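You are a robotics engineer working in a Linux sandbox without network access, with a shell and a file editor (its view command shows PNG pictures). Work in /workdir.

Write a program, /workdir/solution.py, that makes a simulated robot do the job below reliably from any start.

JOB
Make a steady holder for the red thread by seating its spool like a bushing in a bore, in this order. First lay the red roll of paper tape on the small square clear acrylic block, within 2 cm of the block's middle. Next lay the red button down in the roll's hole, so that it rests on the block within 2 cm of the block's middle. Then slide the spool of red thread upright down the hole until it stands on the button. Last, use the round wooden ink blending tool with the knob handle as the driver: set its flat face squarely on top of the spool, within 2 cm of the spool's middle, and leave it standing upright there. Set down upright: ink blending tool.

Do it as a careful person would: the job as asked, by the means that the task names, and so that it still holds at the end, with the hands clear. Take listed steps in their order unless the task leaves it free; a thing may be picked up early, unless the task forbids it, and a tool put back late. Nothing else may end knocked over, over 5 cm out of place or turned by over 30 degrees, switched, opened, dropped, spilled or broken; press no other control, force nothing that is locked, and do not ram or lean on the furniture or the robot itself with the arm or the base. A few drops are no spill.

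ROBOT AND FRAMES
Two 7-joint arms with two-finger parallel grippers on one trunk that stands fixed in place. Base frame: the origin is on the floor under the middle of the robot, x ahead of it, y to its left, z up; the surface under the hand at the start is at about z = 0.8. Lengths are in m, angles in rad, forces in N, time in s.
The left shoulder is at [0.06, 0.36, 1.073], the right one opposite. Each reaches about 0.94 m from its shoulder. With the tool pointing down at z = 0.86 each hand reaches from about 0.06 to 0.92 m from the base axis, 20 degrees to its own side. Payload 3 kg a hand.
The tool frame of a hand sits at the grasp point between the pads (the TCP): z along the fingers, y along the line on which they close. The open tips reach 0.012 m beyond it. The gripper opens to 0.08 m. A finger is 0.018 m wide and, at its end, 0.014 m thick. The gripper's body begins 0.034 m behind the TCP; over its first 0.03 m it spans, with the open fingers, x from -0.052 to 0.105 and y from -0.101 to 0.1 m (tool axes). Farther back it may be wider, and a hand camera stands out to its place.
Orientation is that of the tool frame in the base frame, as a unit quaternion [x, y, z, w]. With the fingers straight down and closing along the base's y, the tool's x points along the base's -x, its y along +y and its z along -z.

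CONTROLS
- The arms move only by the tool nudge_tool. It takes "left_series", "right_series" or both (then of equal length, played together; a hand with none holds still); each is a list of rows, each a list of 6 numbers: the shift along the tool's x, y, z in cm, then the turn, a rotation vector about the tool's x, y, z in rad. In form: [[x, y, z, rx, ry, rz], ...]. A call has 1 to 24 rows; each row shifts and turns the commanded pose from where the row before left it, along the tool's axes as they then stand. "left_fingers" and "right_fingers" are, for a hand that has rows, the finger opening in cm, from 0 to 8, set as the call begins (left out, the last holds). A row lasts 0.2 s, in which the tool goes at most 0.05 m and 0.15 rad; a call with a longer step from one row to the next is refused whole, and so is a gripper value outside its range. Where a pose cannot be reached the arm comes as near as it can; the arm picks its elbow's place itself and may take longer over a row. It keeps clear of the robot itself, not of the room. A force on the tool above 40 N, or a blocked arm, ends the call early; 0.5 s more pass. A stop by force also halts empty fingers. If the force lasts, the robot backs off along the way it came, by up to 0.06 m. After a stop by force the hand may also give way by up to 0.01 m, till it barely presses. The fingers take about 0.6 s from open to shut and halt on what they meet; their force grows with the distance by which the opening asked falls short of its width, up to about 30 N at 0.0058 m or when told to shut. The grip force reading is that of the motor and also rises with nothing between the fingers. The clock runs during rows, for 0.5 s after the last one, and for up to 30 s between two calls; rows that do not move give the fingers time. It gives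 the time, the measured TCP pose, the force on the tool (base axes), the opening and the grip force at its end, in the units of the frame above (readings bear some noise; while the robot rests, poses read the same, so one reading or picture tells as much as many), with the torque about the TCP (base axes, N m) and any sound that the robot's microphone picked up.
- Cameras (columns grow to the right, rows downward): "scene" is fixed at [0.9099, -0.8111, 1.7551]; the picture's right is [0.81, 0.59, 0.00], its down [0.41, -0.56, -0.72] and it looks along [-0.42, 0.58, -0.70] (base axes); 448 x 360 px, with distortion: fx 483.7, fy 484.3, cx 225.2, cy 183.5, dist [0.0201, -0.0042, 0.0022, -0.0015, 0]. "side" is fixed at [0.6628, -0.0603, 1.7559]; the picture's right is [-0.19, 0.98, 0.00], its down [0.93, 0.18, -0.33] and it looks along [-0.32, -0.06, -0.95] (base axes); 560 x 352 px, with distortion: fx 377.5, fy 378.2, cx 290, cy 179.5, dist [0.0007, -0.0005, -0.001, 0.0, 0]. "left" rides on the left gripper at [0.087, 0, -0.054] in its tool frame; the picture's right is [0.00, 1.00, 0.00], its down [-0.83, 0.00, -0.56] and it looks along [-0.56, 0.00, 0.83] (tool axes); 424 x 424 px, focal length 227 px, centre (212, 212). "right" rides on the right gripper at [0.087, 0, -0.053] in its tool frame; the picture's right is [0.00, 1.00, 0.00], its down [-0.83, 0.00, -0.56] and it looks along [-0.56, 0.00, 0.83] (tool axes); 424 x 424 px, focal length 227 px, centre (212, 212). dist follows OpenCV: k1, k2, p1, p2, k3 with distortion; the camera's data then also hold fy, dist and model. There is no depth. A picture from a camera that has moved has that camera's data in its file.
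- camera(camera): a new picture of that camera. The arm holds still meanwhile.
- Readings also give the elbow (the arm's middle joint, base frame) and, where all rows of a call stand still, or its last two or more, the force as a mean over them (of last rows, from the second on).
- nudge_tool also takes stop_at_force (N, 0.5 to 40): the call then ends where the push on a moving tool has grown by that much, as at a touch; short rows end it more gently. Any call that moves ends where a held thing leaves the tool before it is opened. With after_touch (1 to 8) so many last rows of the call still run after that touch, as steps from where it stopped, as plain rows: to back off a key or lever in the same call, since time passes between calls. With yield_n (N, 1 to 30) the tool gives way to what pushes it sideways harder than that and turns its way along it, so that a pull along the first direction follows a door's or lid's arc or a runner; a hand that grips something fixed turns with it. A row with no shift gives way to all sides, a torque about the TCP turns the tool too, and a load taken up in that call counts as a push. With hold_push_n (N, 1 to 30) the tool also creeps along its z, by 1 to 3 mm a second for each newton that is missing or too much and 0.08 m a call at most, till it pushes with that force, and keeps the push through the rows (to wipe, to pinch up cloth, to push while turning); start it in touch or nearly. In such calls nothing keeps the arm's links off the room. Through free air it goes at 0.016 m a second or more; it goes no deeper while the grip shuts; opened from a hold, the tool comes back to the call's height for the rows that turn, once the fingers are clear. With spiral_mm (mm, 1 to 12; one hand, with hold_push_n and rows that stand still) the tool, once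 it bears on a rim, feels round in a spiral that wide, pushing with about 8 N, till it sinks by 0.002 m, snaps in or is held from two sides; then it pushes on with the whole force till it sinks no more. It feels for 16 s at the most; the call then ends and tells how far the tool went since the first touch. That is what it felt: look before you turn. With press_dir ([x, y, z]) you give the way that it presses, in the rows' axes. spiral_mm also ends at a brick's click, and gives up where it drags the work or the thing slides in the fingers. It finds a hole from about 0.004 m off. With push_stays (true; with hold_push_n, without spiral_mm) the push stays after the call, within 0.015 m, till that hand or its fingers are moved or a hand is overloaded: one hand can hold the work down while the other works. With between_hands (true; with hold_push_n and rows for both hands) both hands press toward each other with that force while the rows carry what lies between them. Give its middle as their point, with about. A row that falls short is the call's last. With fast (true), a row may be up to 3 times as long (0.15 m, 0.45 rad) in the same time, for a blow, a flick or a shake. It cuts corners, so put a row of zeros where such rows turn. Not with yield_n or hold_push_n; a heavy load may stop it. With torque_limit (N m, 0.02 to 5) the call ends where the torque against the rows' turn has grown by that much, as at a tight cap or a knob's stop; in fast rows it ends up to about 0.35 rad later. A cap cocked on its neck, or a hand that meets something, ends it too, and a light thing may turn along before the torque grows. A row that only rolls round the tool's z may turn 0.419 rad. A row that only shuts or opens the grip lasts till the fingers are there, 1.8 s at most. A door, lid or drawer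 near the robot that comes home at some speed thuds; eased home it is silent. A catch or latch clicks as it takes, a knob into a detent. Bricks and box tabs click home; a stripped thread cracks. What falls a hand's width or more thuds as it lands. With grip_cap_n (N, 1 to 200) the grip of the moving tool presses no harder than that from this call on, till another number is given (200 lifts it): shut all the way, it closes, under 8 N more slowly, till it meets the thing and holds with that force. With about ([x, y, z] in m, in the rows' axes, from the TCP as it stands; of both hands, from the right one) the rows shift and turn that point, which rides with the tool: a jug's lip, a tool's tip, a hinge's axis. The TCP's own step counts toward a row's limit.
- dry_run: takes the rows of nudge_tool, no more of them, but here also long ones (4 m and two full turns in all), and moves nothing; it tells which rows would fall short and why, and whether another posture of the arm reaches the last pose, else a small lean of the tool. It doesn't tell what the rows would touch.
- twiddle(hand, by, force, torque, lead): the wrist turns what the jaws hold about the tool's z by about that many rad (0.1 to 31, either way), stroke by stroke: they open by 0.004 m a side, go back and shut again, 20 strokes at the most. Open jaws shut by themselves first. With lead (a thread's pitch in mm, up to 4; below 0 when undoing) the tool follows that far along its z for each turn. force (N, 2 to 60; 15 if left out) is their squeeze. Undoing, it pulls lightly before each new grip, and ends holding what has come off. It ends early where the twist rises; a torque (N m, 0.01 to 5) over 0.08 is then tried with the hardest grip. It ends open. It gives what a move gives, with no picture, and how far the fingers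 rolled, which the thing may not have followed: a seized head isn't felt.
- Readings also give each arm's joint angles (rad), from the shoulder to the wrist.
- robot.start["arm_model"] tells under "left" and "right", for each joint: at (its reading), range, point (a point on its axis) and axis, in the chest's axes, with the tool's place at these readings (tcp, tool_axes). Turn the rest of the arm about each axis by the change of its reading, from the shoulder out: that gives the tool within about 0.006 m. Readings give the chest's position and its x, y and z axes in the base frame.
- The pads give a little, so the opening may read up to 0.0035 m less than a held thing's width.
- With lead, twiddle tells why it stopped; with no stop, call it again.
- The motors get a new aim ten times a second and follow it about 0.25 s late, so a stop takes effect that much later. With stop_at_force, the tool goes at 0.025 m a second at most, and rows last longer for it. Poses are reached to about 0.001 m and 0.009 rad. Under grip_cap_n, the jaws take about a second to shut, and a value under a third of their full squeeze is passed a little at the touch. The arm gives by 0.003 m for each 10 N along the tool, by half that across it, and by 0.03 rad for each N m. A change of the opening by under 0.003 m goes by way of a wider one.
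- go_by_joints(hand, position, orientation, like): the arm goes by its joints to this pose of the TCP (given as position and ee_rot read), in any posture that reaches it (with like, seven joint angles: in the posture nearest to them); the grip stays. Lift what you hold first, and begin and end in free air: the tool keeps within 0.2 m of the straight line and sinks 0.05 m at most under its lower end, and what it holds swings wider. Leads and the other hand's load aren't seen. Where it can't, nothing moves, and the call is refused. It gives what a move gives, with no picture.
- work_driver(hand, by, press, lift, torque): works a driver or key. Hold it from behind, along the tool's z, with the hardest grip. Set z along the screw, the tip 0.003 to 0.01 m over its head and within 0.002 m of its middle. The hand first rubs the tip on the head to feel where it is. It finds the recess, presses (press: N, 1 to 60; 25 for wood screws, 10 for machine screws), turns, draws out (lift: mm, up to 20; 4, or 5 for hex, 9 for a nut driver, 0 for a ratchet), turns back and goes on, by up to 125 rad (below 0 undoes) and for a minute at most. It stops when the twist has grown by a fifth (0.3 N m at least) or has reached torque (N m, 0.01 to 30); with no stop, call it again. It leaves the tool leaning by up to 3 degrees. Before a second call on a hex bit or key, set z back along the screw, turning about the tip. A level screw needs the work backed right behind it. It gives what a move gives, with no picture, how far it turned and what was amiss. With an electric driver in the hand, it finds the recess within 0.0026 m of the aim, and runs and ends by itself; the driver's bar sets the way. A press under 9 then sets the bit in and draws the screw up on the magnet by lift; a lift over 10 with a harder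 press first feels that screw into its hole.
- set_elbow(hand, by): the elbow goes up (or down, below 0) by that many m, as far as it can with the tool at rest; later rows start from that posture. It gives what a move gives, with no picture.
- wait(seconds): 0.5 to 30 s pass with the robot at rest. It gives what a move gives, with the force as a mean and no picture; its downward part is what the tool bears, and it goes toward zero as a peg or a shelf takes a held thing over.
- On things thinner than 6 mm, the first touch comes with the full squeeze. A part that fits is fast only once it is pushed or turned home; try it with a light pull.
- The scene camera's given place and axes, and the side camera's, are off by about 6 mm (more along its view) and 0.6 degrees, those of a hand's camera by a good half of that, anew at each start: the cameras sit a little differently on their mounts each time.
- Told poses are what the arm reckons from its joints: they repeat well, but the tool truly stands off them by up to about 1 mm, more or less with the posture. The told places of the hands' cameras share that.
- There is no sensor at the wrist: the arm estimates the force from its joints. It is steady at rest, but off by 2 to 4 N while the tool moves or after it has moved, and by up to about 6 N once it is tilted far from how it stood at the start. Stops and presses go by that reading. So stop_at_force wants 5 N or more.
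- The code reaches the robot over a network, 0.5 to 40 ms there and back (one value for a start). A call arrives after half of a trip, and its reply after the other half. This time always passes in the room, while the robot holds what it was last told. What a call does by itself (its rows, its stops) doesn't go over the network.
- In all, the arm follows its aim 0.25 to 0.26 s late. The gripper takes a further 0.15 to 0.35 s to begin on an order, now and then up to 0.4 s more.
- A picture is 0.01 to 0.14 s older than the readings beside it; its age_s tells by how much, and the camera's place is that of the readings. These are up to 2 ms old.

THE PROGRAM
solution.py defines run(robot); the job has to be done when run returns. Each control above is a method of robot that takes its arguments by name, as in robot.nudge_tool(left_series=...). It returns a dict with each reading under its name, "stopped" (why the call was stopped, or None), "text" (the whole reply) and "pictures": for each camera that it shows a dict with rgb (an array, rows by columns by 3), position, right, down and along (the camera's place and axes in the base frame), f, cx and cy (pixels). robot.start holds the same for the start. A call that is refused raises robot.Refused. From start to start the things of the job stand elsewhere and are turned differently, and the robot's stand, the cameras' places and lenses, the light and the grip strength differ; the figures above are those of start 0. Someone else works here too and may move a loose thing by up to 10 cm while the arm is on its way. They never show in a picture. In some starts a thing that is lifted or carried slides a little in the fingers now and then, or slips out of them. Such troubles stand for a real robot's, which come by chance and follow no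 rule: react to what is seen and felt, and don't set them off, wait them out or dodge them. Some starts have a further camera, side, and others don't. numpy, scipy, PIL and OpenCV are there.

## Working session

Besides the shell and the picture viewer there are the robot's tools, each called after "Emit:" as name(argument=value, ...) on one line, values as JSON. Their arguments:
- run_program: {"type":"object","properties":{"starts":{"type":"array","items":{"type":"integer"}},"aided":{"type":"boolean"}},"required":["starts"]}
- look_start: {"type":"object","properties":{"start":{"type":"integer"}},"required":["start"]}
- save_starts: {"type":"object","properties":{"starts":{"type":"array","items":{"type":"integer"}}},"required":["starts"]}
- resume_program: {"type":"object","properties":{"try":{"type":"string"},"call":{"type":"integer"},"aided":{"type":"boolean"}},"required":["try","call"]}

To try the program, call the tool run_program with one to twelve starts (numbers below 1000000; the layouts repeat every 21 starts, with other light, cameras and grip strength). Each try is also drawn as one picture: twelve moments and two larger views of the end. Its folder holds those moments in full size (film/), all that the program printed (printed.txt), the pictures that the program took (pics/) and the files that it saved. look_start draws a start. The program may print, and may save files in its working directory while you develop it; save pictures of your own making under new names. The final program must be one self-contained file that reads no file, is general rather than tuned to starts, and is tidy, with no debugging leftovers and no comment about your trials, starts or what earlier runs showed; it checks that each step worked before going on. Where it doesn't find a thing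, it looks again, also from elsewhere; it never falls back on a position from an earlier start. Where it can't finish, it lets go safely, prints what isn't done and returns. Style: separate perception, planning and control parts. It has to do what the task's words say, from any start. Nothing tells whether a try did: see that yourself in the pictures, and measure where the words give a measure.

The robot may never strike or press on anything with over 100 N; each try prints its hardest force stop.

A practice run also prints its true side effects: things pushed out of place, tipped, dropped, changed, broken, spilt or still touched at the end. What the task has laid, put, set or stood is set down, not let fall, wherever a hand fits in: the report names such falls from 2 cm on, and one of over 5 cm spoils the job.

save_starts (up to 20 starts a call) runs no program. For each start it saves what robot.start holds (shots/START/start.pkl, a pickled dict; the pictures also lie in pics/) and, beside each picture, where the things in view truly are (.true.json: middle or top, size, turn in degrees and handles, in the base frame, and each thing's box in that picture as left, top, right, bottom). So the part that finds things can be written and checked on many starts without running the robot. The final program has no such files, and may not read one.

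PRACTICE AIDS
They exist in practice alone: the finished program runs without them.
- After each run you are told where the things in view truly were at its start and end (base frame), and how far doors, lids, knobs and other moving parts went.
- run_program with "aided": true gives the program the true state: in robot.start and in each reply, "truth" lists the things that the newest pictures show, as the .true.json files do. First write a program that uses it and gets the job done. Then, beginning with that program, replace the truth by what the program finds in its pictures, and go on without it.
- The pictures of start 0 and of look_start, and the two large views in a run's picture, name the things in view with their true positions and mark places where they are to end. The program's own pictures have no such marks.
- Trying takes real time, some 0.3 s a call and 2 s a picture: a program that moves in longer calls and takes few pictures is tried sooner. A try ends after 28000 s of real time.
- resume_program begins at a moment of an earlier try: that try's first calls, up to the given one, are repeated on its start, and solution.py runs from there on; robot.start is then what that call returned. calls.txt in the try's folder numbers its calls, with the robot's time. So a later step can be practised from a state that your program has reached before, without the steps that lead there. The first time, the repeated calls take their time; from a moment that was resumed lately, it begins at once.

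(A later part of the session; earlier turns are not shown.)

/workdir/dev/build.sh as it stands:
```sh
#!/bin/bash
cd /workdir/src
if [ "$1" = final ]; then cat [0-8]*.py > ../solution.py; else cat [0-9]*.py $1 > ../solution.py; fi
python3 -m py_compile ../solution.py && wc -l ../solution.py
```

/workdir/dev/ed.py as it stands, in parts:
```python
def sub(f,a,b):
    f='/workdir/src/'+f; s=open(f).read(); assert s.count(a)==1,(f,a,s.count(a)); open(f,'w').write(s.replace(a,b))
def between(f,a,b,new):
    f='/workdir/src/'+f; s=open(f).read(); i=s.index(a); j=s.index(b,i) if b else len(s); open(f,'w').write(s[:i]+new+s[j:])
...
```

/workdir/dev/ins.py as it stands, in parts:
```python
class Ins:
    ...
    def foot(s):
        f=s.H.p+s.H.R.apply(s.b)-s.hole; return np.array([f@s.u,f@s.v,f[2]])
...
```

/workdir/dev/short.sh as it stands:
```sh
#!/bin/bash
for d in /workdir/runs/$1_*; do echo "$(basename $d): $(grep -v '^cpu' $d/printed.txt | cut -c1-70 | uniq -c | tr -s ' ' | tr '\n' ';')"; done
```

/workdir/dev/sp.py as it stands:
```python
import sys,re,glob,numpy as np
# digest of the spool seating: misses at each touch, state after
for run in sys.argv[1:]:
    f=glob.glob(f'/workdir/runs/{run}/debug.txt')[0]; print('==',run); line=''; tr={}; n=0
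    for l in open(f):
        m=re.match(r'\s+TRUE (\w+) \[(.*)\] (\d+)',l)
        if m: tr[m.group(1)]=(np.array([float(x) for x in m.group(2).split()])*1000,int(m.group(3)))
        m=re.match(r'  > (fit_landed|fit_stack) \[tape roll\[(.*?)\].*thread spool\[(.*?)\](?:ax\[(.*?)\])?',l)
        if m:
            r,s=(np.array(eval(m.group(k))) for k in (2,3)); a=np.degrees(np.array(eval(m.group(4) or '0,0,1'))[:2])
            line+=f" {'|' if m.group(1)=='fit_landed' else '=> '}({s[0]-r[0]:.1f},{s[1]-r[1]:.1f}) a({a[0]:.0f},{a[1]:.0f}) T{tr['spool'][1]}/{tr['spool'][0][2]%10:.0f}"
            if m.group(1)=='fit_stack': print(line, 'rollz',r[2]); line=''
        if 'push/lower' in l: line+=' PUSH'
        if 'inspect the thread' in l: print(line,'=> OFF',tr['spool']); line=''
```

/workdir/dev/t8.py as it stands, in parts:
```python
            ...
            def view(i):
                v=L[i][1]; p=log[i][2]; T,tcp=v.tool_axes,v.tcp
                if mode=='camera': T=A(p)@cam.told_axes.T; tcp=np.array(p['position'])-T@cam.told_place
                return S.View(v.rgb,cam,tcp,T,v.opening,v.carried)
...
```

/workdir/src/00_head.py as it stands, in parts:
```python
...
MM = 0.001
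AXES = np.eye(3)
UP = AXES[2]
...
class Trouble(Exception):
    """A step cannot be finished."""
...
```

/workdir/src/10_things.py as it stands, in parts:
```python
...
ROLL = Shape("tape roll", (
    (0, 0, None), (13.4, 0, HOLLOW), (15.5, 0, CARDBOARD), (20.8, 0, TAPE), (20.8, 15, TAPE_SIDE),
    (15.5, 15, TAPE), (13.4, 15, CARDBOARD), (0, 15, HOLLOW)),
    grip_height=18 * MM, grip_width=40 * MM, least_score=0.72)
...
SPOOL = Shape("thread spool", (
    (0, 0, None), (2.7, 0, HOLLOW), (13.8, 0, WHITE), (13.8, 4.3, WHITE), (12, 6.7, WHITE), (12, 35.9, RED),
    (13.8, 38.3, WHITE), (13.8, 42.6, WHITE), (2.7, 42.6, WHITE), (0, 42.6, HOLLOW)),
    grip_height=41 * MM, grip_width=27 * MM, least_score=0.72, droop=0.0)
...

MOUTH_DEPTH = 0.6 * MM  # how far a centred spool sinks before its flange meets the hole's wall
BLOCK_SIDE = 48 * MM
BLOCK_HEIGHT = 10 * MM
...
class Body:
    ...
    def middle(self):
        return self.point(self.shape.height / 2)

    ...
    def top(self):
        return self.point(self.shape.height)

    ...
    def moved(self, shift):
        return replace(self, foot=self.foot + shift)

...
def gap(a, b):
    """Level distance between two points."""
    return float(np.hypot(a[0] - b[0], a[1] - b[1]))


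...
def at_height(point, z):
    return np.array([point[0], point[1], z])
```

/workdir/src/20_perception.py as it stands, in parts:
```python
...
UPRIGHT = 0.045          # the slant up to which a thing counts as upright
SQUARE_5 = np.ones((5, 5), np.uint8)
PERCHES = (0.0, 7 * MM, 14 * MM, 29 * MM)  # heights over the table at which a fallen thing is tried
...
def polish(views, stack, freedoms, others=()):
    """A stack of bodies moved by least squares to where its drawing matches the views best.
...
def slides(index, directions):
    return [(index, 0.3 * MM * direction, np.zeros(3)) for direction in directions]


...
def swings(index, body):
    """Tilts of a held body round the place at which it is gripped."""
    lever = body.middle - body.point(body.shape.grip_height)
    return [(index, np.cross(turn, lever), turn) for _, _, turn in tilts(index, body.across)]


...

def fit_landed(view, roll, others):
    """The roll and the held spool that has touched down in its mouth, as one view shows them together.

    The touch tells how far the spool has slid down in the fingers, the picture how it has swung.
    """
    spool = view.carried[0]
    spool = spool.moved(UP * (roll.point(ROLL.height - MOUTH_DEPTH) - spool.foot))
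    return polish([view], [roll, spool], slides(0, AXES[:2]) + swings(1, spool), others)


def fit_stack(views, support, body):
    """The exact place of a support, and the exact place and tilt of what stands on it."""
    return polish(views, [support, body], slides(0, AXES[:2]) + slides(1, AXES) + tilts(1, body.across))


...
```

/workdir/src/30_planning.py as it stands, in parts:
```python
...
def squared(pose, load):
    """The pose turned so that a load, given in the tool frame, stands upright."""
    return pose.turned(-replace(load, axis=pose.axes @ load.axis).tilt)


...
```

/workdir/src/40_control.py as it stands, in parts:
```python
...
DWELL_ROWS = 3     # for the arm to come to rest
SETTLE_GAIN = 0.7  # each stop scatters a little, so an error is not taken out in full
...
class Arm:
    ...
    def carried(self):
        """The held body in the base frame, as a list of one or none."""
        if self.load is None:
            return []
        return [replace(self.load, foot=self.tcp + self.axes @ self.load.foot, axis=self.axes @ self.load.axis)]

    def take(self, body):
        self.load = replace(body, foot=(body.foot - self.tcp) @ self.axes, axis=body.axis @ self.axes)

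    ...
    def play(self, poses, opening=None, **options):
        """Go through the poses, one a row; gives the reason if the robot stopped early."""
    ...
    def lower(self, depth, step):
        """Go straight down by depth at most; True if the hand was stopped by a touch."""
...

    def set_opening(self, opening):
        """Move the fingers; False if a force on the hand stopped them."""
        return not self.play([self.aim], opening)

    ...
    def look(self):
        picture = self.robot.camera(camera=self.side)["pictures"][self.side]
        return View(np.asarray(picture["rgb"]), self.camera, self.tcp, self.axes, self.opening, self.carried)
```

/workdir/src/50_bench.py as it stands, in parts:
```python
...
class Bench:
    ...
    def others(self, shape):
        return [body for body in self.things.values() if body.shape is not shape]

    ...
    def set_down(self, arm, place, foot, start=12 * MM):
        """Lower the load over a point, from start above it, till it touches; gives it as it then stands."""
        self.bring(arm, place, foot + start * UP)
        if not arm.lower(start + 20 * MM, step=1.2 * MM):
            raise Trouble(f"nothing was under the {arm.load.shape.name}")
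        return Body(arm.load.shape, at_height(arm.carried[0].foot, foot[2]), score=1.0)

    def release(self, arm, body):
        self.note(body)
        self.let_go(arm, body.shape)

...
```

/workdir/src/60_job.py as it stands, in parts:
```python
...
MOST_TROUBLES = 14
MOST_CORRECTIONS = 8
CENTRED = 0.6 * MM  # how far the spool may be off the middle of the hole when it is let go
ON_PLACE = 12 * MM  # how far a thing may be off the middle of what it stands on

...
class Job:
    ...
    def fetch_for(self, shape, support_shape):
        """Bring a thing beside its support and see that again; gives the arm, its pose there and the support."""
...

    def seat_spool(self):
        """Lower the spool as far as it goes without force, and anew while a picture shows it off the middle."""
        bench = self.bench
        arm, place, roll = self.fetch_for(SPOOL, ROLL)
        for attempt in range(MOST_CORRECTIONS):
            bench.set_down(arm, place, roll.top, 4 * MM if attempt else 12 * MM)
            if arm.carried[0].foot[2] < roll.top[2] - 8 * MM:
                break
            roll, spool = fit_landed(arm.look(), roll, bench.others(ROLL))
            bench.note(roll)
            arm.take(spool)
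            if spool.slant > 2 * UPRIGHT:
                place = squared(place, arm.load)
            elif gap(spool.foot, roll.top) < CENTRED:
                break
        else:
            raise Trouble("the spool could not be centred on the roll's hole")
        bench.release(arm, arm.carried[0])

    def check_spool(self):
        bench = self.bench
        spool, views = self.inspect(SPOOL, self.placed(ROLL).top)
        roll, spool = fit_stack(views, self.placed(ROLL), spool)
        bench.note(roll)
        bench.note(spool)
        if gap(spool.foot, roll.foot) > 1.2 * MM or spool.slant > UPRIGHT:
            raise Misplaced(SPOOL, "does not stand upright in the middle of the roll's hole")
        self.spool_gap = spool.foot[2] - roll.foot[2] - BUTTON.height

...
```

```bash
cd /workdir/dev; cat ed.py; python3 - <<'E'
from ed import *
sub(T,"MOUTH_DEPTH = 0.6 * MM  # how far a centred spool sinks before its flange meets the hole's wall\n","")
between(P,"def fit_landed(","def fit_stack(",'''def fit_landed(view, roll, others):
    """The roll and the held spool that has touched down on it, as one view shows them together.

    The touch tells how far the spool has slid down in the fingers, the picture how it has swung.
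    """
    spool = view.carried[0]
    spool = spool.moved(UP * (roll.top[2] + CONTACT_GAP - spool.foot[2]))
    return polish([view], [roll, spool], slides(0, AXES[:2]) + slides(1, AXES[:2]) + swings(1, spool), others)


''')
sub(P,"SQUARE_5 = ","CONTACT_GAP = 0.35 * MM  # between the outlines of things that touch\nSQUARE_5 = ")
sub(J,"CENTRED = 0.6 * MM  # how far the spool may be off the middle of the hole when it is let go\n",
"CENTRED = 0.45 * MM       # how far the spool may be off the middle of the hole by the arm's reckoning\nSEEN_CENTRED = 0.9 * MM  # and by a picture\n")
between(J,"    def seat_spool(self):","    def check_spool(",'''    def seat_spool(self):
        """Lower the spool as far as it goes without force, and anew while it is off the middle."""
        bench = self.bench
        arm, place, roll = self.fetch_for(SPOOL, ROLL)
        bench.set_down(arm, place, roll.top)
        for _ in range(MOST_CORRECTIONS):
            if arm.carried[0].foot[2] < roll.top[2] - 8 * MM:
                break
            if gap(arm.carried[0].foot, roll.top) < CENTRED:
                seen, spool = fit_landed(arm.look(), roll, bench.others(ROLL))
                if gap(spool.foot, seen.top) < SEEN_CENTRED and spool.slant < 2 * UPRIGHT:
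                    break
                arm.take(spool.moved(roll.foot - seen.foot))
                if spool.slant >= 2 * UPRIGHT:
                    place = squared(place, arm.load)
                    bench.set_down(arm, place, roll.top, 4 * MM)
                    continue
            arm.hop(SETTLE_GAIN * at_height(roll.top - arm.carried[0].foot, 0.0))
        if gap(arm.carried[0].foot, roll.top) > SEEN_CENTRED:
            raise Trouble("the spool could not be centred on the roll's hole")
        bench.release(arm, arm.carried[0])

''')
sub(C,"    def set_opening(self",'''    def hop(self, shift):
        """Lift the load off what it touches and set it down again a little aside."""
        lifted = self.aim.moved(2.5 * MM * UP)
        self.play([lifted] * 2 + [lifted.moved(shift)] * DWELL_ROWS)
        self.lower(20 * MM, step=1.2 * MM)

    def set_opening(self''')
sub(J,"MOST_CORRECTIONS = 8","MOST_CORRECTIONS = 12")
E
./build.sh; cd ..; dev/short.sh 038 | cut -c1-150 | head -70
```

```text
def sub(f,a,b):
    f='/workdir/src/'+f; s=open(f).read(); assert s.count(a)==1,(f,a,s.count(a)); open(f,'w').write(s.replace(a,b))
def between(f,a,b,new):
    f='/workdir/src/'+f; s=open(f).read(); i=s.index(a); j=s.index(b,i) if b else len(s); open(f,'w').write(s[:i]+new+s[j:])
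T,P,L,C,B,J,D='10_things.py','20_perception.py','30_planning.py','40_control.py','50_bench.py','60_job.py','90_debug.py'
1713 ../solution.py
038_start10:  2 Trouble: the thread spool is off its place; 1 Trouble: the thread spool does not stand where it was set; 6 Trouble: the thread spool i
038_start15:  6 Trouble: the thread spool is off its place; 1 Trouble: the left arm cannot reach [ 0.312 -0.358 0.934]; 1 Trouble: the thread spool co
038_start16:  2 Trouble: the thread spool slipped out of the fingers; 1 Trouble: the thread spool is off its place; 2 Trouble: the thread spool does n
038_start17:  1 Trouble: the thread spool is off its place; 3 Trouble: the thread spool could not be picked up; 5 Trouble: the thread spool is off its
038_start18:  1 Trouble: the thread spool does not stand upright in the middle of the ; 5 Trouble: the thread spool is off its place; 1 Trouble: the t
```

Emit:
run_program(starts=[10,18], aided=true)

```text
start 10: the program ran to its end; ended at 277 s after 147 calls; force stops 0; side effects: none; picture: runs/039_start10/film.png
truly, at the start (base frame, m): red paper tape roll middle [0.312, -0.089, 0.807], turned 141.0 degrees; small acrylic block middle [0.612, -0.008, 0.809], turned -75.0 degrees; button middle [0.375, -0.008, 0.802], turned -165.0 degrees; thread spool middle [0.413, 0.167, 0.821], turned -76.0 degrees; ink blending tool middle [0.42, 0.32, 0.832], turned 46.0 degrees; button middle [0.455, -0.2, 0.802], turned -90.0 degrees; large acrylic block middle [0.555, 0.275, 0.806], turned -82.0 degrees; white background card middle [0.57, 0.4, 0.8], turned -94.0 degrees; medium silver snowflake middle [0.627, 0.003, 0.804], turned -88.0 degrees; large silver snowflake middle [0.684, -0.034, 0.804],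 turned -33.0 degrees; white card panel middle [0.668, -0.005, 0.804], turned -129.0 degrees; grid paper pad middle [0.674, -0.011, 0.802], turned -90.0 degrees; teal sparkle pen middle [0.527, -0.364, 0.806], turned 92.0 degrees; cream note card middle [0.655, 0.275, 0.8], turned -87.0 degrees; silver sparkle pen middle [0.564, -0.368, 0.806], turned 95.0 degrees; small silver snowflake middle [0.669, 0.033, 0.804], turned -67.0 degrees
truly, at the end (base frame, m): red paper tape roll middle [0.614, -0.009, 0.822], turned 78.0 degrees; small acrylic block middle [0.612, -0.008, 0.809], turned -75.0 degrees; button middle [0.615, -0.01, 0.816], turned 121.0 degrees; thread spool middle [0.614, -0.009, 0.85], turned -171.0 degrees; ink blending tool middle [0.614, -0.008, 0.904], turned -71.0 degrees; art brush middle [0.515, 0.62, 0.805], turned -88.0 degrees; die press crank middle [0.647, -0.645, 0.926], turned to 0.0 degrees (shut 0.0, open 1440.0); gold glitter card middle [0.545, -0.63, 0.8], turned -86.0 degrees; medium snowflake die middle [0.545, -0.525, 0.8], turned -90.0 degrees; fine-tip glue bottle middle [0.455, -0.4, 0.812], turned -90.0 degrees; red square card middle [0.545, -0.735, 0.8], turned -93.0 degrees; glue nozzle middle [0.495, -0.4, 0.812], turned -90.0 degrees; teal pen cap middle [0.529, -0.42, 0.806], turned 92.0 degrees; silver pen cap middle [0.569, -0.424, 0.806], turned 95.0 degrees
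truly, parts that move: third advent drawer slides from 0 (shut) to 92 (open) mm: 0 at the start, 0 to 0 on the way, 0 at the end; star punch button slides from 0 (shut) to 8 (open) mm: -0 at the start, -0 to -0 on the way, -0 at the end; die press crank turns from 0 (shut) to 1440 (open) degrees: 0 at the start, 0 to 0 on the way, 0 at the end
Not done: the spool does not stand on the button: its flange sticks in the roll's hole about 12 mm above it and was not forced
cpu 29

start 18: the program ran to its end; ended at 375 s after 192 calls; force stops 1, the hardest at 40 N; side effects: none; picture: runs/039_start18/film.png
truly, at the start (base frame, m): red paper tape roll middle [0.384, 0.067, 0.807], turned -77.0 degrees; small acrylic block middle [0.662, -0.058, 0.809], turned -75.0 degrees; button middle [0.435, -0.326, 0.802], turned 130.0 degrees; thread spool middle [0.404, 0.163, 0.821], turned -81.0 degrees; ink blending tool middle [0.371, -0.136, 0.832], turned 11.0 degrees; large acrylic block middle [0.605, 0.225, 0.806], turned -82.0 degrees; button middle [0.505, -0.25, 0.802], turned -90.0 degrees; white background card middle [0.62, 0.35, 0.8], turned -94.0 degrees; cream note card middle [0.705, 0.225, 0.8], turned -87.0 degrees; teal sparkle pen middle [0.577, -0.415, 0.806], turned 92.0 degrees; silver sparkle pen middle [0.614, -0.418, 0.806], turned 95.0 degrees; medium silver snowflake middle [0.677, -0.048, 0.804], turned -88.0 degrees; gold sparkle pen middle [0.651, -0.422, 0.806], turned 98.0 degrees; large silver snowflake middle [0.734, -0.084, 0.804], turned -33.0 degrees; wax picker middle [0.685, -0.397, 0.804], turned -3.0 degrees; white card panel middle [0.718, -0.055, 0.804], turned -129.0 degrees
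truly, at the end (base frame, m): red paper tape roll middle [0.664, -0.058, 0.822], turned 15.0 degrees; small acrylic block middle [0.662, -0.058, 0.809], turned -75.0 degrees; button middle [0.664, -0.058, 0.816], turned -118.0 degrees; thread spool middle [0.665, -0.058, 0.85], turned -22.0 degrees; ink blending tool middle [0.665, -0.059, 0.904], turned 92.0 degrees; fine-tip glue bottle middle [0.505, -0.45, 0.812], turned -90.0 degrees; glue nozzle middle [0.545, -0.45, 0.812], turned -90.0 degrees; medium snowflake die middle [0.595, -0.575, 0.8], turned -90.0 degrees; gold glitter card middle [0.595, -0.68, 0.8], turned -86.0 degrees; die press crank middle [0.697, -0.695, 0.926], turned to 0.0 degrees (shut 0.0, open 1440.0); teal pen cap middle [0.579, -0.47, 0.806], turned 92.0 degrees; red square card middle [0.595, -0.785, 0.8], turned -93.0 degrees
truly, parts that move: die press crank turns from 0 (shut) to 1440 (open) degrees: 0 at the start, 0 to 0 on the way, 0 at the end
Trouble: the tape roll slipped out of the fingers
Trouble: the tape roll slipped out of the fingers
Not done: the spool does not stand on the button: its flange sticks in the roll's hole about 13 mm above it and was not forced
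cpu 36
```

```bash
cd /workdir; grep -n "stopped" runs/039_start18/debug.txt | grep -v "as much as was asked" | cut -c1-260; grep -n -i "above 40\|40 N" -B6 -A8 runs/039_start18/debug.txt | cut -c1-200 | head -50; python3 dev/sp.py 039_start10 039_start18; grep -c hop runs/039_start1*/debug.txt; grep "seat_spool/lower\|seat_spool l\|seat_spool r" runs/039_start1*/debug.txt | cut -c1-150
```

```text
86:    46 go_on/lay_roll r rows 24 t 100.7 p [0.506, 0.0469, 0.847] F [0.1, -0.6, 1.3] w 0.0 stopped in row 14 (right hand): the held thing left the tool; the commanded pose is now the measured one
134:    73 go_on/lay_roll r rows 21 t 157.6 p [0.5431, 0.036, 0.8493] F [0.5, -0.6, 0.5] w 0.0 stopped in row 11 (right hand): the held thing left the tool; the commanded pose is now the measured one
225:    125 reach_down/lower r rows 12 t 256.4 p [0.4349, -0.3251, 0.8124] F [0.7, -1.3, 1.2] w 0.0363 stopped in row 8 (right hand): the force on the tool passed its limit at 40 N (the readings are from after the stop); the commanded pose is now the me
219-    119 fetch/grasp r rows 16 t 249.2 p [0.4331, -0.3232, 0.8879] F [-0.1, 1.1, 1.6] w 0.0363 
220-    120 fetch/grasp r rows 4 t 250.6 p [0.4356, -0.3258, 0.8906] F [-0.8, 0.6, 1.1] w 0.0363 
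221-    121 fetch/grasp r rows 5 t 252.1 p [0.4355, -0.3259, 0.8258] F [0.2, 0.0, 0.5] w 0.0363 
222-    122 pic 41
223-    123 reach_down/lower r rows 2 t 253.1 p [0.4354, -0.3261, 0.8181] F [1.3, -0.6, 1.0] w 0.0363 
224-    124 reach_down/settle r rows 4 t 254.4 p [0.4351, -0.3252, 0.8182] F [1.3, -0.9, 0.5] w 0.0363 
225:    125 reach_down/lower r rows 12 t 256.4 p [0.4349, -0.3251, 0.8124] F [0.7, -1.3, 1.2] w 0.0363 stopped in row 8 (right hand): the force on the tool passed its limit at 40 N (the readings are f
226-    126 grasp/reach_down r rows 4 t 257.7 p [0.4348, -0.3251, 0.8125] F [0.6, -1.4, 1.3] w 0.0363 
227-  > reach_down True 
228-    127 grasp/set_opening r rows 1 t 258.8 p [0.4348, -0.3251, 0.8125] F [0.6, -1.3, 1.3] w 0.0205 
229-  > grasp True 
230-  > fetch [right, pose[664.2, -57.5, 842.2]h2.03l0.00] 
231-    128 lay_button/fetch_for r rows 24 t 264.2 p [0.6035, -0.1107, 0.8428] F [0.5, -1.3, 1.2] w 0.0205 
232-    129 lay_button/fetch_for r rows 14 t 267.5 p [0.6372, -0.0038, 0.8429] F [0.6, 0.3, 1.2] w 0.0205 
233-    130 pic 42
== 039_start10
 |(0.1,-0.3) a(-1,-1) T0/0 => (-0.3,-0.2) a(0,0) T1/0 rollz 813.7
== 039_start18
 |(0.1,0.0) a(-2,2) T0/0 => (-0.3,-0.1) a(0,-1) T0/0 rollz 813.4
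runs/039_start10/debug.txt:0
runs/039_start18/debug.txt:0
```

View /workdir/runs/039_start18/film.png

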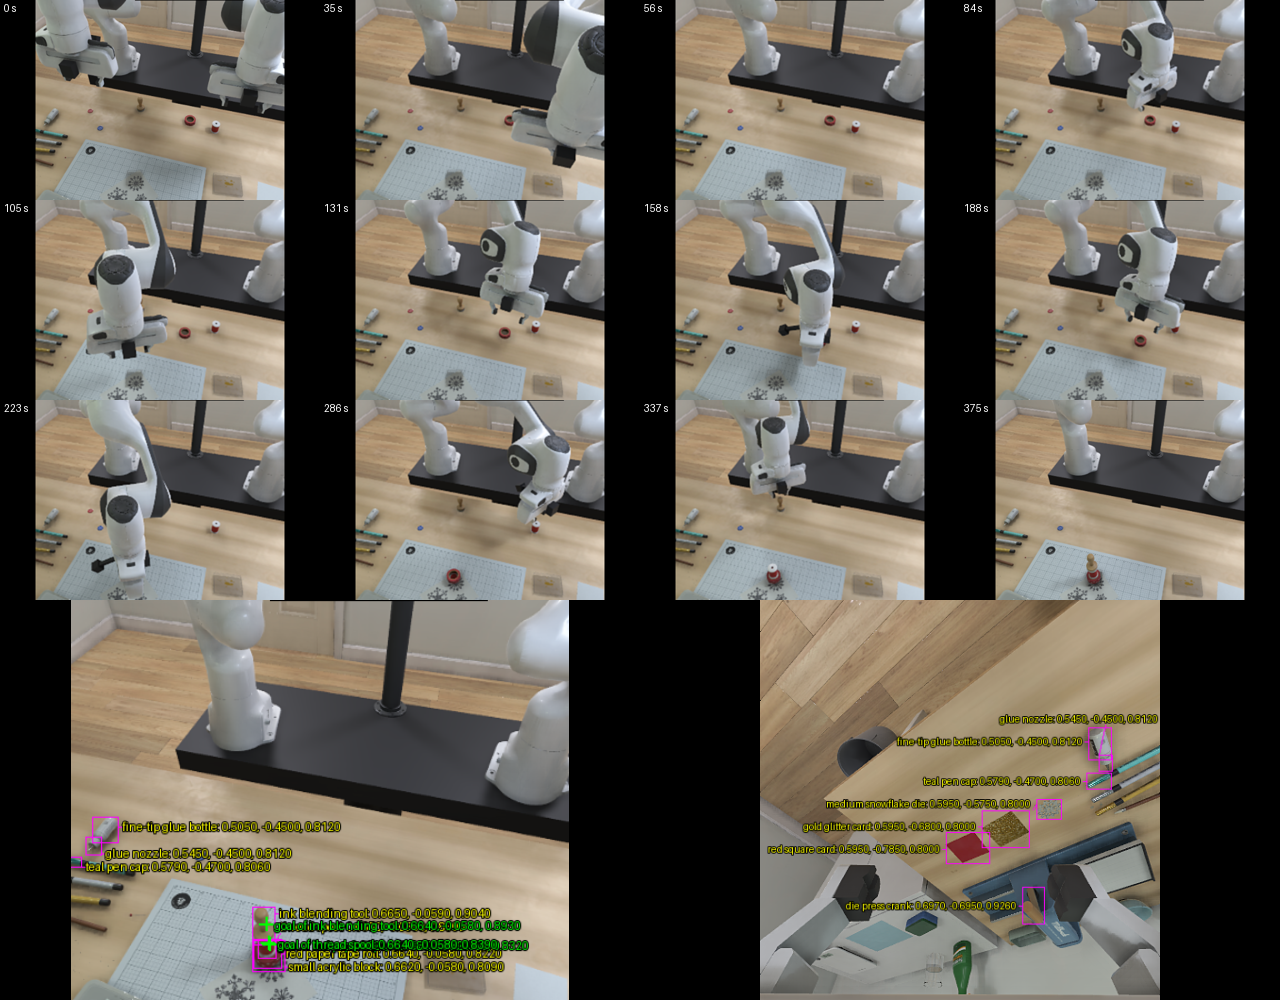

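```bash
cd /workdir; grep -n "cannot reach" -B32 -A3 runs/038_start15/debug.txt | cut -c1-210 | head -48; echo ......; n=$(grep -n "could not be picked" runs/038_start15/debug.txt | head -1 | cut -d: -f1); sed -n "$((n-260)),${n}p" runs/038_start15/debug.txt | grep -v " rows \| pic " | cut -c1-200 | tail -50
```

```text
627-  > lose None 
628-    311 fetch/whereabouts l rows 16 t 531.7 p [0.6218, -0.061, 0.9395] F [0.0, -0.5, -0.2] w 0.0797 
629-    312 pic 85
630-    313 fetch/whereabouts l rows 20 t 536.2 p [0.6215, -0.0617, 0.9393] F [0.7, 0.2, 0.1] w 0.0797 
631-    314 pic 86
632-    315 fetch/whereabouts l rows 24 t 541.6 p [0.5929, -0.0834, 0.9342] F [0.5, -0.4, 0.9] w 0.0797 
633-    316 fetch/whereabouts l rows 6 t 543.3 p [0.5892, -0.0865, 0.9333] F [-0.2, -0.4, 2.6] w 0.0797 
634-    317 pic 87
635-  > rank [thread spool[532.0, -117.9, 800.0]s0.66, thread spool[560.8, -94.0, 800.0]s0.53] 
636-  > leads_in [thread spool[532.0, -117.9, 800.0]s0.66, thread spool[560.8, -94.0, 800.0]s0.53] 
637-  > whereabouts thread spool[353.1, -352.3, 800.0]s0.57 
638-  > plan_transfer left pose[353.1, -352.3, 841.0]h-1.18l0.00 pose[614.5, -58.8, 868.6]h-2.22l0.00 
639-    318 fetch/measure l rows 18 t 549.2 p [0.3539, -0.3505, 0.9272] F [-0.1, 1.0, 1.4] w 0.0797 
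640-    319 pic 88
641-    320 fetch/measure l rows 16 t 552.9 p [0.3536, -0.3505, 0.9269] F [-1.0, -0.2, 1.2] w 0.0797 
642-    321 pic 89
643-  > triangulate None 
644-    322 fetch/measure l rows 24 t 558.3 p [0.3542, -0.3508, 0.9277] F [1.3, -0.1, 0.9] w 0.0797 
645-    323 fetch/measure l rows 4 t 559.7 p [0.3542, -0.3506, 0.9273] F [-1.2, -1.2, 1.0] w 0.0797 
646-    324 pic 90
647-  > triangulate None 
648-  > triangulate None 
649-  > measure [None, [view, view, view]] 
650-  > lose None 
651-    325 fetch/whereabouts l rows 16 t 563.6 p [0.3545, -0.3505, 0.9395] F [0.2, -0.7, 1.4] w 0.0797 
652-    326 pic 91
653-    327 fetch/whereabouts l rows 20 t 568.2 p [0.3543, -0.35, 0.9399] F [0.1, -0.8, 0.6] w 0.0797 
654-    328 pic 92
655-    329 fetch/whereabouts l rows 24 t 574.1 p [0.3176, -0.3556, 0.9348] F [0.0, -0.7, 1.2] w 0.0797 
656-    330 fetch/whereabouts l rows 6 t 575.6 p [0.3158, -0.3559, 0.9342] F [-0.2, 0.6, 0.4] w 0.0797 
657-    331 fetch/whereabouts l rows 5 t 576.4 p [0.3158, -0.3559, 0.9343] F [0.0, 0.7, 0.0] w 0.0797 
658-    332 fetch/whereabouts l rows 5 t 577.1 p [0.3158, -0.3559, 0.9343] F [0.3, 0.6, 0.0] w 0.0797 
659:  !! whereabouts the left arm cannot reach [ 0.312 -0.358  0.934]
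660:  !! fetch the left arm cannot reach [ 0.312 -0.358  0.934]
661:  !! fetch_for the left arm cannot reach [ 0.312 -0.358  0.934]
662:  !! seat_spool the left arm cannot reach [ 0.312 -0.358  0.934]
663:  !! go_on the left arm cannot reach [ 0.312 -0.358  0.934]
664:Trouble: the left arm cannot reach [ 0.312 -0.358  0.934]
665-  > take_stock None 
666-  > put_back None 
667-  > whereabouts thread spool[959.7, -18.6, 800.0]s0.56 
......
  > leads_in [thread spool[552.4, -114.0, 800.0]s0.75, thread spool[536.6, -93.5, 800.0]s0.70, thread spool[560.1, -94.6, 800.0]s0.67, thread spool[965.8, -8.2, 800.0]s0.55, thread spool[963.5, 347.8,
  > survey None 
  > whereabouts thread spool[552.4, -114.0, 800.0]s0.75 
  > plan_transfer left pose[552.4, -114.0, 841.0]h-0.77l0.00 pose[614.5, -58.8, 868.6]h-2.22l0.00 
  > triangulate None 
  > triangulate None 
  > triangulate None 
  > measure [None, [view, view, view]] 
  > lose None 
  > whereabouts thread spool[536.6, -93.5, 800.0]s0.70 
  > plan_transfer left pose[536.6, -93.5, 841.0]h-0.76l0.00 pose[614.5, -58.8, 868.6]h-2.22l0.00 
  > triangulate thread spool[545.9, -100.8, 813.1]ax[-0.052, -0.332, 0.942]s0.81 
  > measure [thread spool[545.9, -100.8, 813.1]ax[-0.052, -0.332, 0.942]s0.81, [view, view]] 
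  > plan_transfer left pose[543.7, -114.4, 851.7]h-0.73l0.19 pose[614.5, -58.8, 868.6]h-2.22l0.00 
  > reach_down True 
  > let_go None 
  > grasp False 
  > whereabouts thread spool[545.9, -100.8, 813.1]ax[-0.052, -0.332, 0.942]s0.81 
  > plan_transfer left pose[543.7, -114.4, 851.7]h-0.73l0.19 pose[614.5, -58.8, 868.6]h-2.22l0.00 
  > triangulate None 
  > triangulate thread spool[545.9, -98.4, 813.3]ax[-0.013, -0.529, 0.849]s0.83 
  > measure [thread spool[545.9, -98.4, 813.3]ax[-0.013, -0.529, 0.849]s0.83, [view, view]] 
  > plan_transfer left pose[545.4, -120.1, 848.1]h-0.68l0.36 pose[614.5, -58.8, 868.6]h-2.22l0.00 
  > reach_down True 
  > let_go None 
  > grasp False 
  > whereabouts thread spool[545.9, -98.4, 813.3]ax[-0.013, -0.529, 0.849]s0.83 
  > plan_transfer left pose[545.4, -120.1, 848.1]h-0.68l0.36 pose[614.5, -58.8, 868.6]h-2.22l0.00 
      TRUE spool [ 0.548 -0.107  0.817] 90
  > triangulate None 
  > triangulate None 
  > triangulate None 
  > measure [None, [view, view, view]] 
  > lose None 
  > whereabouts thread spool[560.1, -94.6, 800.0]s0.67 
  > plan_transfer left pose[560.1, -94.6, 841.0]h-0.21l0.00 pose[614.5, -58.8, 868.6]h-2.22l0.00 
  > triangulate thread spool[541.0, -102.8, 809.0]ax[0.319, -0.327, 0.889]s0.86 
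  > measure [thread spool[541.0, -102.8, 809.0]ax[0.319, -0.327, 0.889]s0.86, [view, view]] 
  > plan_transfer left pose[554.1, -116.2, 845.4]h-0.76l0.47 pose[614.5, -58.8, 868.6]h-2.22l0.00 
  > reach_down True 
  > let_go None 
  > grasp False 
  > whereabouts thread spool[541.0, -102.8, 809.0]ax[0.319, -0.327, 0.889]s0.86 
  > plan_transfer right pose[554.1, -116.2, 845.4]h0.52l0.13 pose[614.5, -58.8, 868.6]h2.07l0.00 
  > triangulate None 
  > triangulate None 
  > triangulate None 
  > measure [None, [view, view, view]] 
  > lose None 
  !! fetch the thread spool could not be picked up
```

```bash
cd /workdir; grep -n "^Trouble" runs/038_start16/debug.txt | cut -c1-120; n=$(grep -n "^Trouble: the tape roll" runs/038_start16/debug.txt | head -1 | cut -d: -f1); sed -n "$((n-50)),$((n+150))p" runs/038_start16/debug.txt | grep -v " rows \| pic " | cut -c1-200 | head -80
```

```text
177:Trouble: the thread spool slipped out of the fingers
216:Trouble: the thread spool slipped out of the fingers
306:Trouble: the thread spool is off its place
372:Trouble: the thread spool does not stand upright in the middle of the roll's hole
462:Trouble: the thread spool does not stand upright in the middle of the roll's hole
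542:Trouble: the thread spool is off its place
634:Trouble: the thread spool does not stand upright in the middle of the roll's hole
701:Trouble: the thread spool is off its place
782:Trouble: the thread spool is off its place
941:Trouble: the tape roll has gone from its place
971:Trouble: the tape roll does not stand where it was set
1254:Trouble: the tape roll could not be picked up
1511:Trouble: the tape roll is nowhere to be seen
1532:Trouble: the tape roll is nowhere to be seen
  > triangulate None 
  > triangulate None 
  > triangulate None 
  > measure [None, [view, view, view]] 
  > lose None 
  > rank [thread spool[714.5, -15.4, 829.0]s0.71, thread spool[734.5, -20.2, 814.0]s0.68, thread spool[722.9, -23.3, 842.8]ax[0.27, 0.963, 0.0]s0.67, thread spool[756.6, -22.1, 827.8]ax[-0.222, 0.975,
  > leads_in [thread spool[714.5, -15.4, 829.0]s0.71, thread spool[734.5, -20.2, 814.0]s0.68, thread spool[722.9, -23.3, 842.8]ax[0.27, 0.963, 0.0]s0.67, thread spool[756.6, -22.1, 827.8]ax[-0.222, 0.
  > whereabouts thread spool[714.5, -15.4, 829.0]s0.71 
  > plan_transfer left pose[714.5, -15.4, 870.0]h-0.52l0.00 pose[719.8, -12.6, 869.4]h-2.08l0.00 
  > triangulate None 
  > triangulate thread spool[719.5, -11.3, 830.4]ax[-0.035, -0.174, 0.984]s0.77 
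  > measure [thread spool[719.5, -11.3, 830.4]ax[-0.035, -0.174, 0.984]s0.77, [view, view]] 
  > plan_transfer left pose[718.0, -18.4, 870.8]h-0.51l0.05 pose[719.8, -12.6, 869.4]h-2.08l0.00 
  > reach_down True 
  > grasp True 
  > fetch [left, pose[719.8, -12.6, 869.4]h-2.08l0.00] 
  !! fetch_for the tape roll has gone from its place
  !! seat_spool the tape roll has gone from its place
  !! go_on the tape roll has gone from its place
Trouble: the tape roll has gone from its place
  > take_stock None 
  > bring None 
  > set_down thread spool[598.6, 408.4, 800.0]s1.00 
  > let_go None 
  > release None 
  > put_back None 
      TRUE roll [0.722 0.017 0.82 ] 27
      TRUE btn [0.72  0.011 0.816] 0
      TRUE spool [0.6   0.408 0.821] 0
  > triangulate None 
  > triangulate None 
  > triangulate None 
  > measure [None, [view, view, view]] 
  > lose None 
  !! inspect the tape roll does not stand where it was set
  !! check_roll the tape roll does not stand where it was set
  !! go_on the tape roll does not stand where it was set
Trouble: the tape roll does not stand where it was set
  > take_stock None 
  > put_back None 
  > search_blocks [block[720.0, -0.0, 805.0]s0.73, block[717.0, -17.0, 805.0]s0.52, block[736.0, 35.0, 805.0]s0.51, block[710.0, 11.0, 805.0]s0.47, block[746.0, 23.0, 805.0]s0.42] 
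  > search_blocks [block[722.0, -3.0, 805.0]s0.77, block[732.0, 21.0, 805.0]s0.50, block[713.0, 31.0, 805.0]s0.34] 
  > search_blocks [block[714.0, -13.0, 805.0]s0.86, block[736.0, 10.0, 805.0]s0.58, block[712.0, 17.0, 805.0]s0.53, block[754.0, 44.0, 805.0]s0.40, block[750.0, 17.0, 805.0]s0.35] 
  > find_block [718.6, -5.6, 812.0] 
  > rank [tape roll[720.8, 16.7, 814.0]s0.63, tape roll[861.7, 295.8, 829.0]s0.56] 
  > leads_in [tape roll[720.8, 16.7, 814.0]s0.63, tape roll[861.7, 295.8, 829.0]s0.56] 
  > rank [tape roll[732.9, 8.3, 800.0]s0.68, tape roll[719.1, 16.1, 800.0]s0.68, tape roll[708.0, 4.1, 814.0]s0.58] 
  > leads_in [tape roll[732.9, 8.3, 800.0]s0.68, tape roll[719.1, 16.1, 800.0]s0.68, tape roll[708.0, 4.1, 814.0]s0.58] 
  > survey None 
  > whereabouts tape roll[732.9, 8.3, 800.0]s0.68 
  > plan_transfer left pose[732.9, 8.3, 818.0]h-0.48l0.00 pose[718.6, -5.6, 830.0]h-2.08l0.00 
  > triangulate None 
  > triangulate None 
  > triangulate None 
  > measure [None, [view, view, view]] 
  > lose None 
  > rank [tape roll[721.5, 17.5, 814.0]s0.61, tape roll[832.1, 360.2, 807.0]s0.58, tape roll[841.8, 383.0, 800.0]s0.58, tape roll[801.6, 288.4, 829.0]s0.57, tape roll[822.4, 337.3, 814.0]s0.57] 
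  > leads_in [tape roll[721.5, 17.5, 814.0]s0.61, tape roll[832.1, 360.2, 807.0]s0.58, tape roll[841.8, 383.0, 800.0]s0.58, tape roll[801.6, 288.4, 829.0]s0.57, tape roll[822.4, 337.3, 814.0]s0.57] 
  > whereabouts tape roll[719.1, 16.1, 800.0]s0.68 
  > plan_transfer left pose[719.1, 16.1, 818.0]h-0.48l0.00 pose[718.6, -5.6, 830.0]h-2.08l0.00 
  > triangulate None 
  > triangulate None 
  > triangulate None 
  > measure [None, [view, view, view]] 
  > lose None 
  > whereabouts tape roll[708.0, 4.1, 814.0]s0.58 
  > plan_transfer left pose[708.0, 4.1, 832.0]h-0.50l0.00 pose[718.6, -5.6, 830.0]h-2.08l0.00 
  > triangulate None 
  > triangulate None 
  > triangulate None 
  > measure [None, [view, view, view]] 
  > lose None 
  > rank [tape roll[732.7, 8.8, 800.0]s0.68, tape roll[719.3, 16.4, 800.0]s0.68, tape roll[707.9, 4.3, 814.0]s0.58] 
  > leads_in [tape roll[732.7, 8.8, 800.0]s0.68, tape roll[719.3, 16.4, 800.0]s0.68, tape roll[707.9, 4.3, 814.0]s0.58] 
  > survey None 
  > whereabouts tape roll[732.7, 8.8, 800.0]s0.68 
  > plan_transfer left pose[732.7, 8.8, 818.0]h-0.48l0.00 pose[718.6, -5.6, 830.0]h-2.08l0.00 
  > triangulate None 
  > triangulate None 
  > triangulate None 
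```

```bash
cd /workdir; ls dev/e*.py dev/base.py; ls runs | head -60 | tr '\n' ' '; grep -l "fast" dev/e*.py; for f in $(grep -l "fast" dev/e*.py); do echo "--- $f"; cat $f | cut -c1-220 | head -45; done
```

```text
dev/base.py
dev/e1.py
dev/e10.py
dev/e11.py
dev/e12.py
dev/e13.py
dev/e14.py
dev/e15.py
dev/e16.py
dev/e17.py
dev/e18.py
dev/e19.py
dev/e2.py
dev/e20.py
dev/e21.py
dev/e22.py
dev/e23.py
dev/e24.py
dev/e3.py
dev/e4.py
dev/e5.py
dev/e6.py
dev/e7.py
dev/e8.py
dev/e9.py
dev/ed.py
003_start0 004_start0 005_start0 006_start0 007_start0 008_start0 009_start0 010_start0 011_start0 012_start0 013_start0 014_start0 015_start0 016_start0 017_start0 018_start0 019_start0 020_start0 021_start0 022_start0 023_start1 023_start10 023_start2 023_start3 023_start4 023_start5 023_start6 023_start7 023_start8 023_start9 024_start3 025_start3 026_start3 027_start0 027_start2 027_start3 027_start7 028_start2 029_start2 030_start1 030_start4 030_start5 030_start6 030_start7 030_start8 031_start1 032_start0 032_start6 032_start7 032_start9 033_start0 033_start7 034_start10 034_start11 034_start12 034_start13 034_start7 034_start9 035_start0 036_start0 
```

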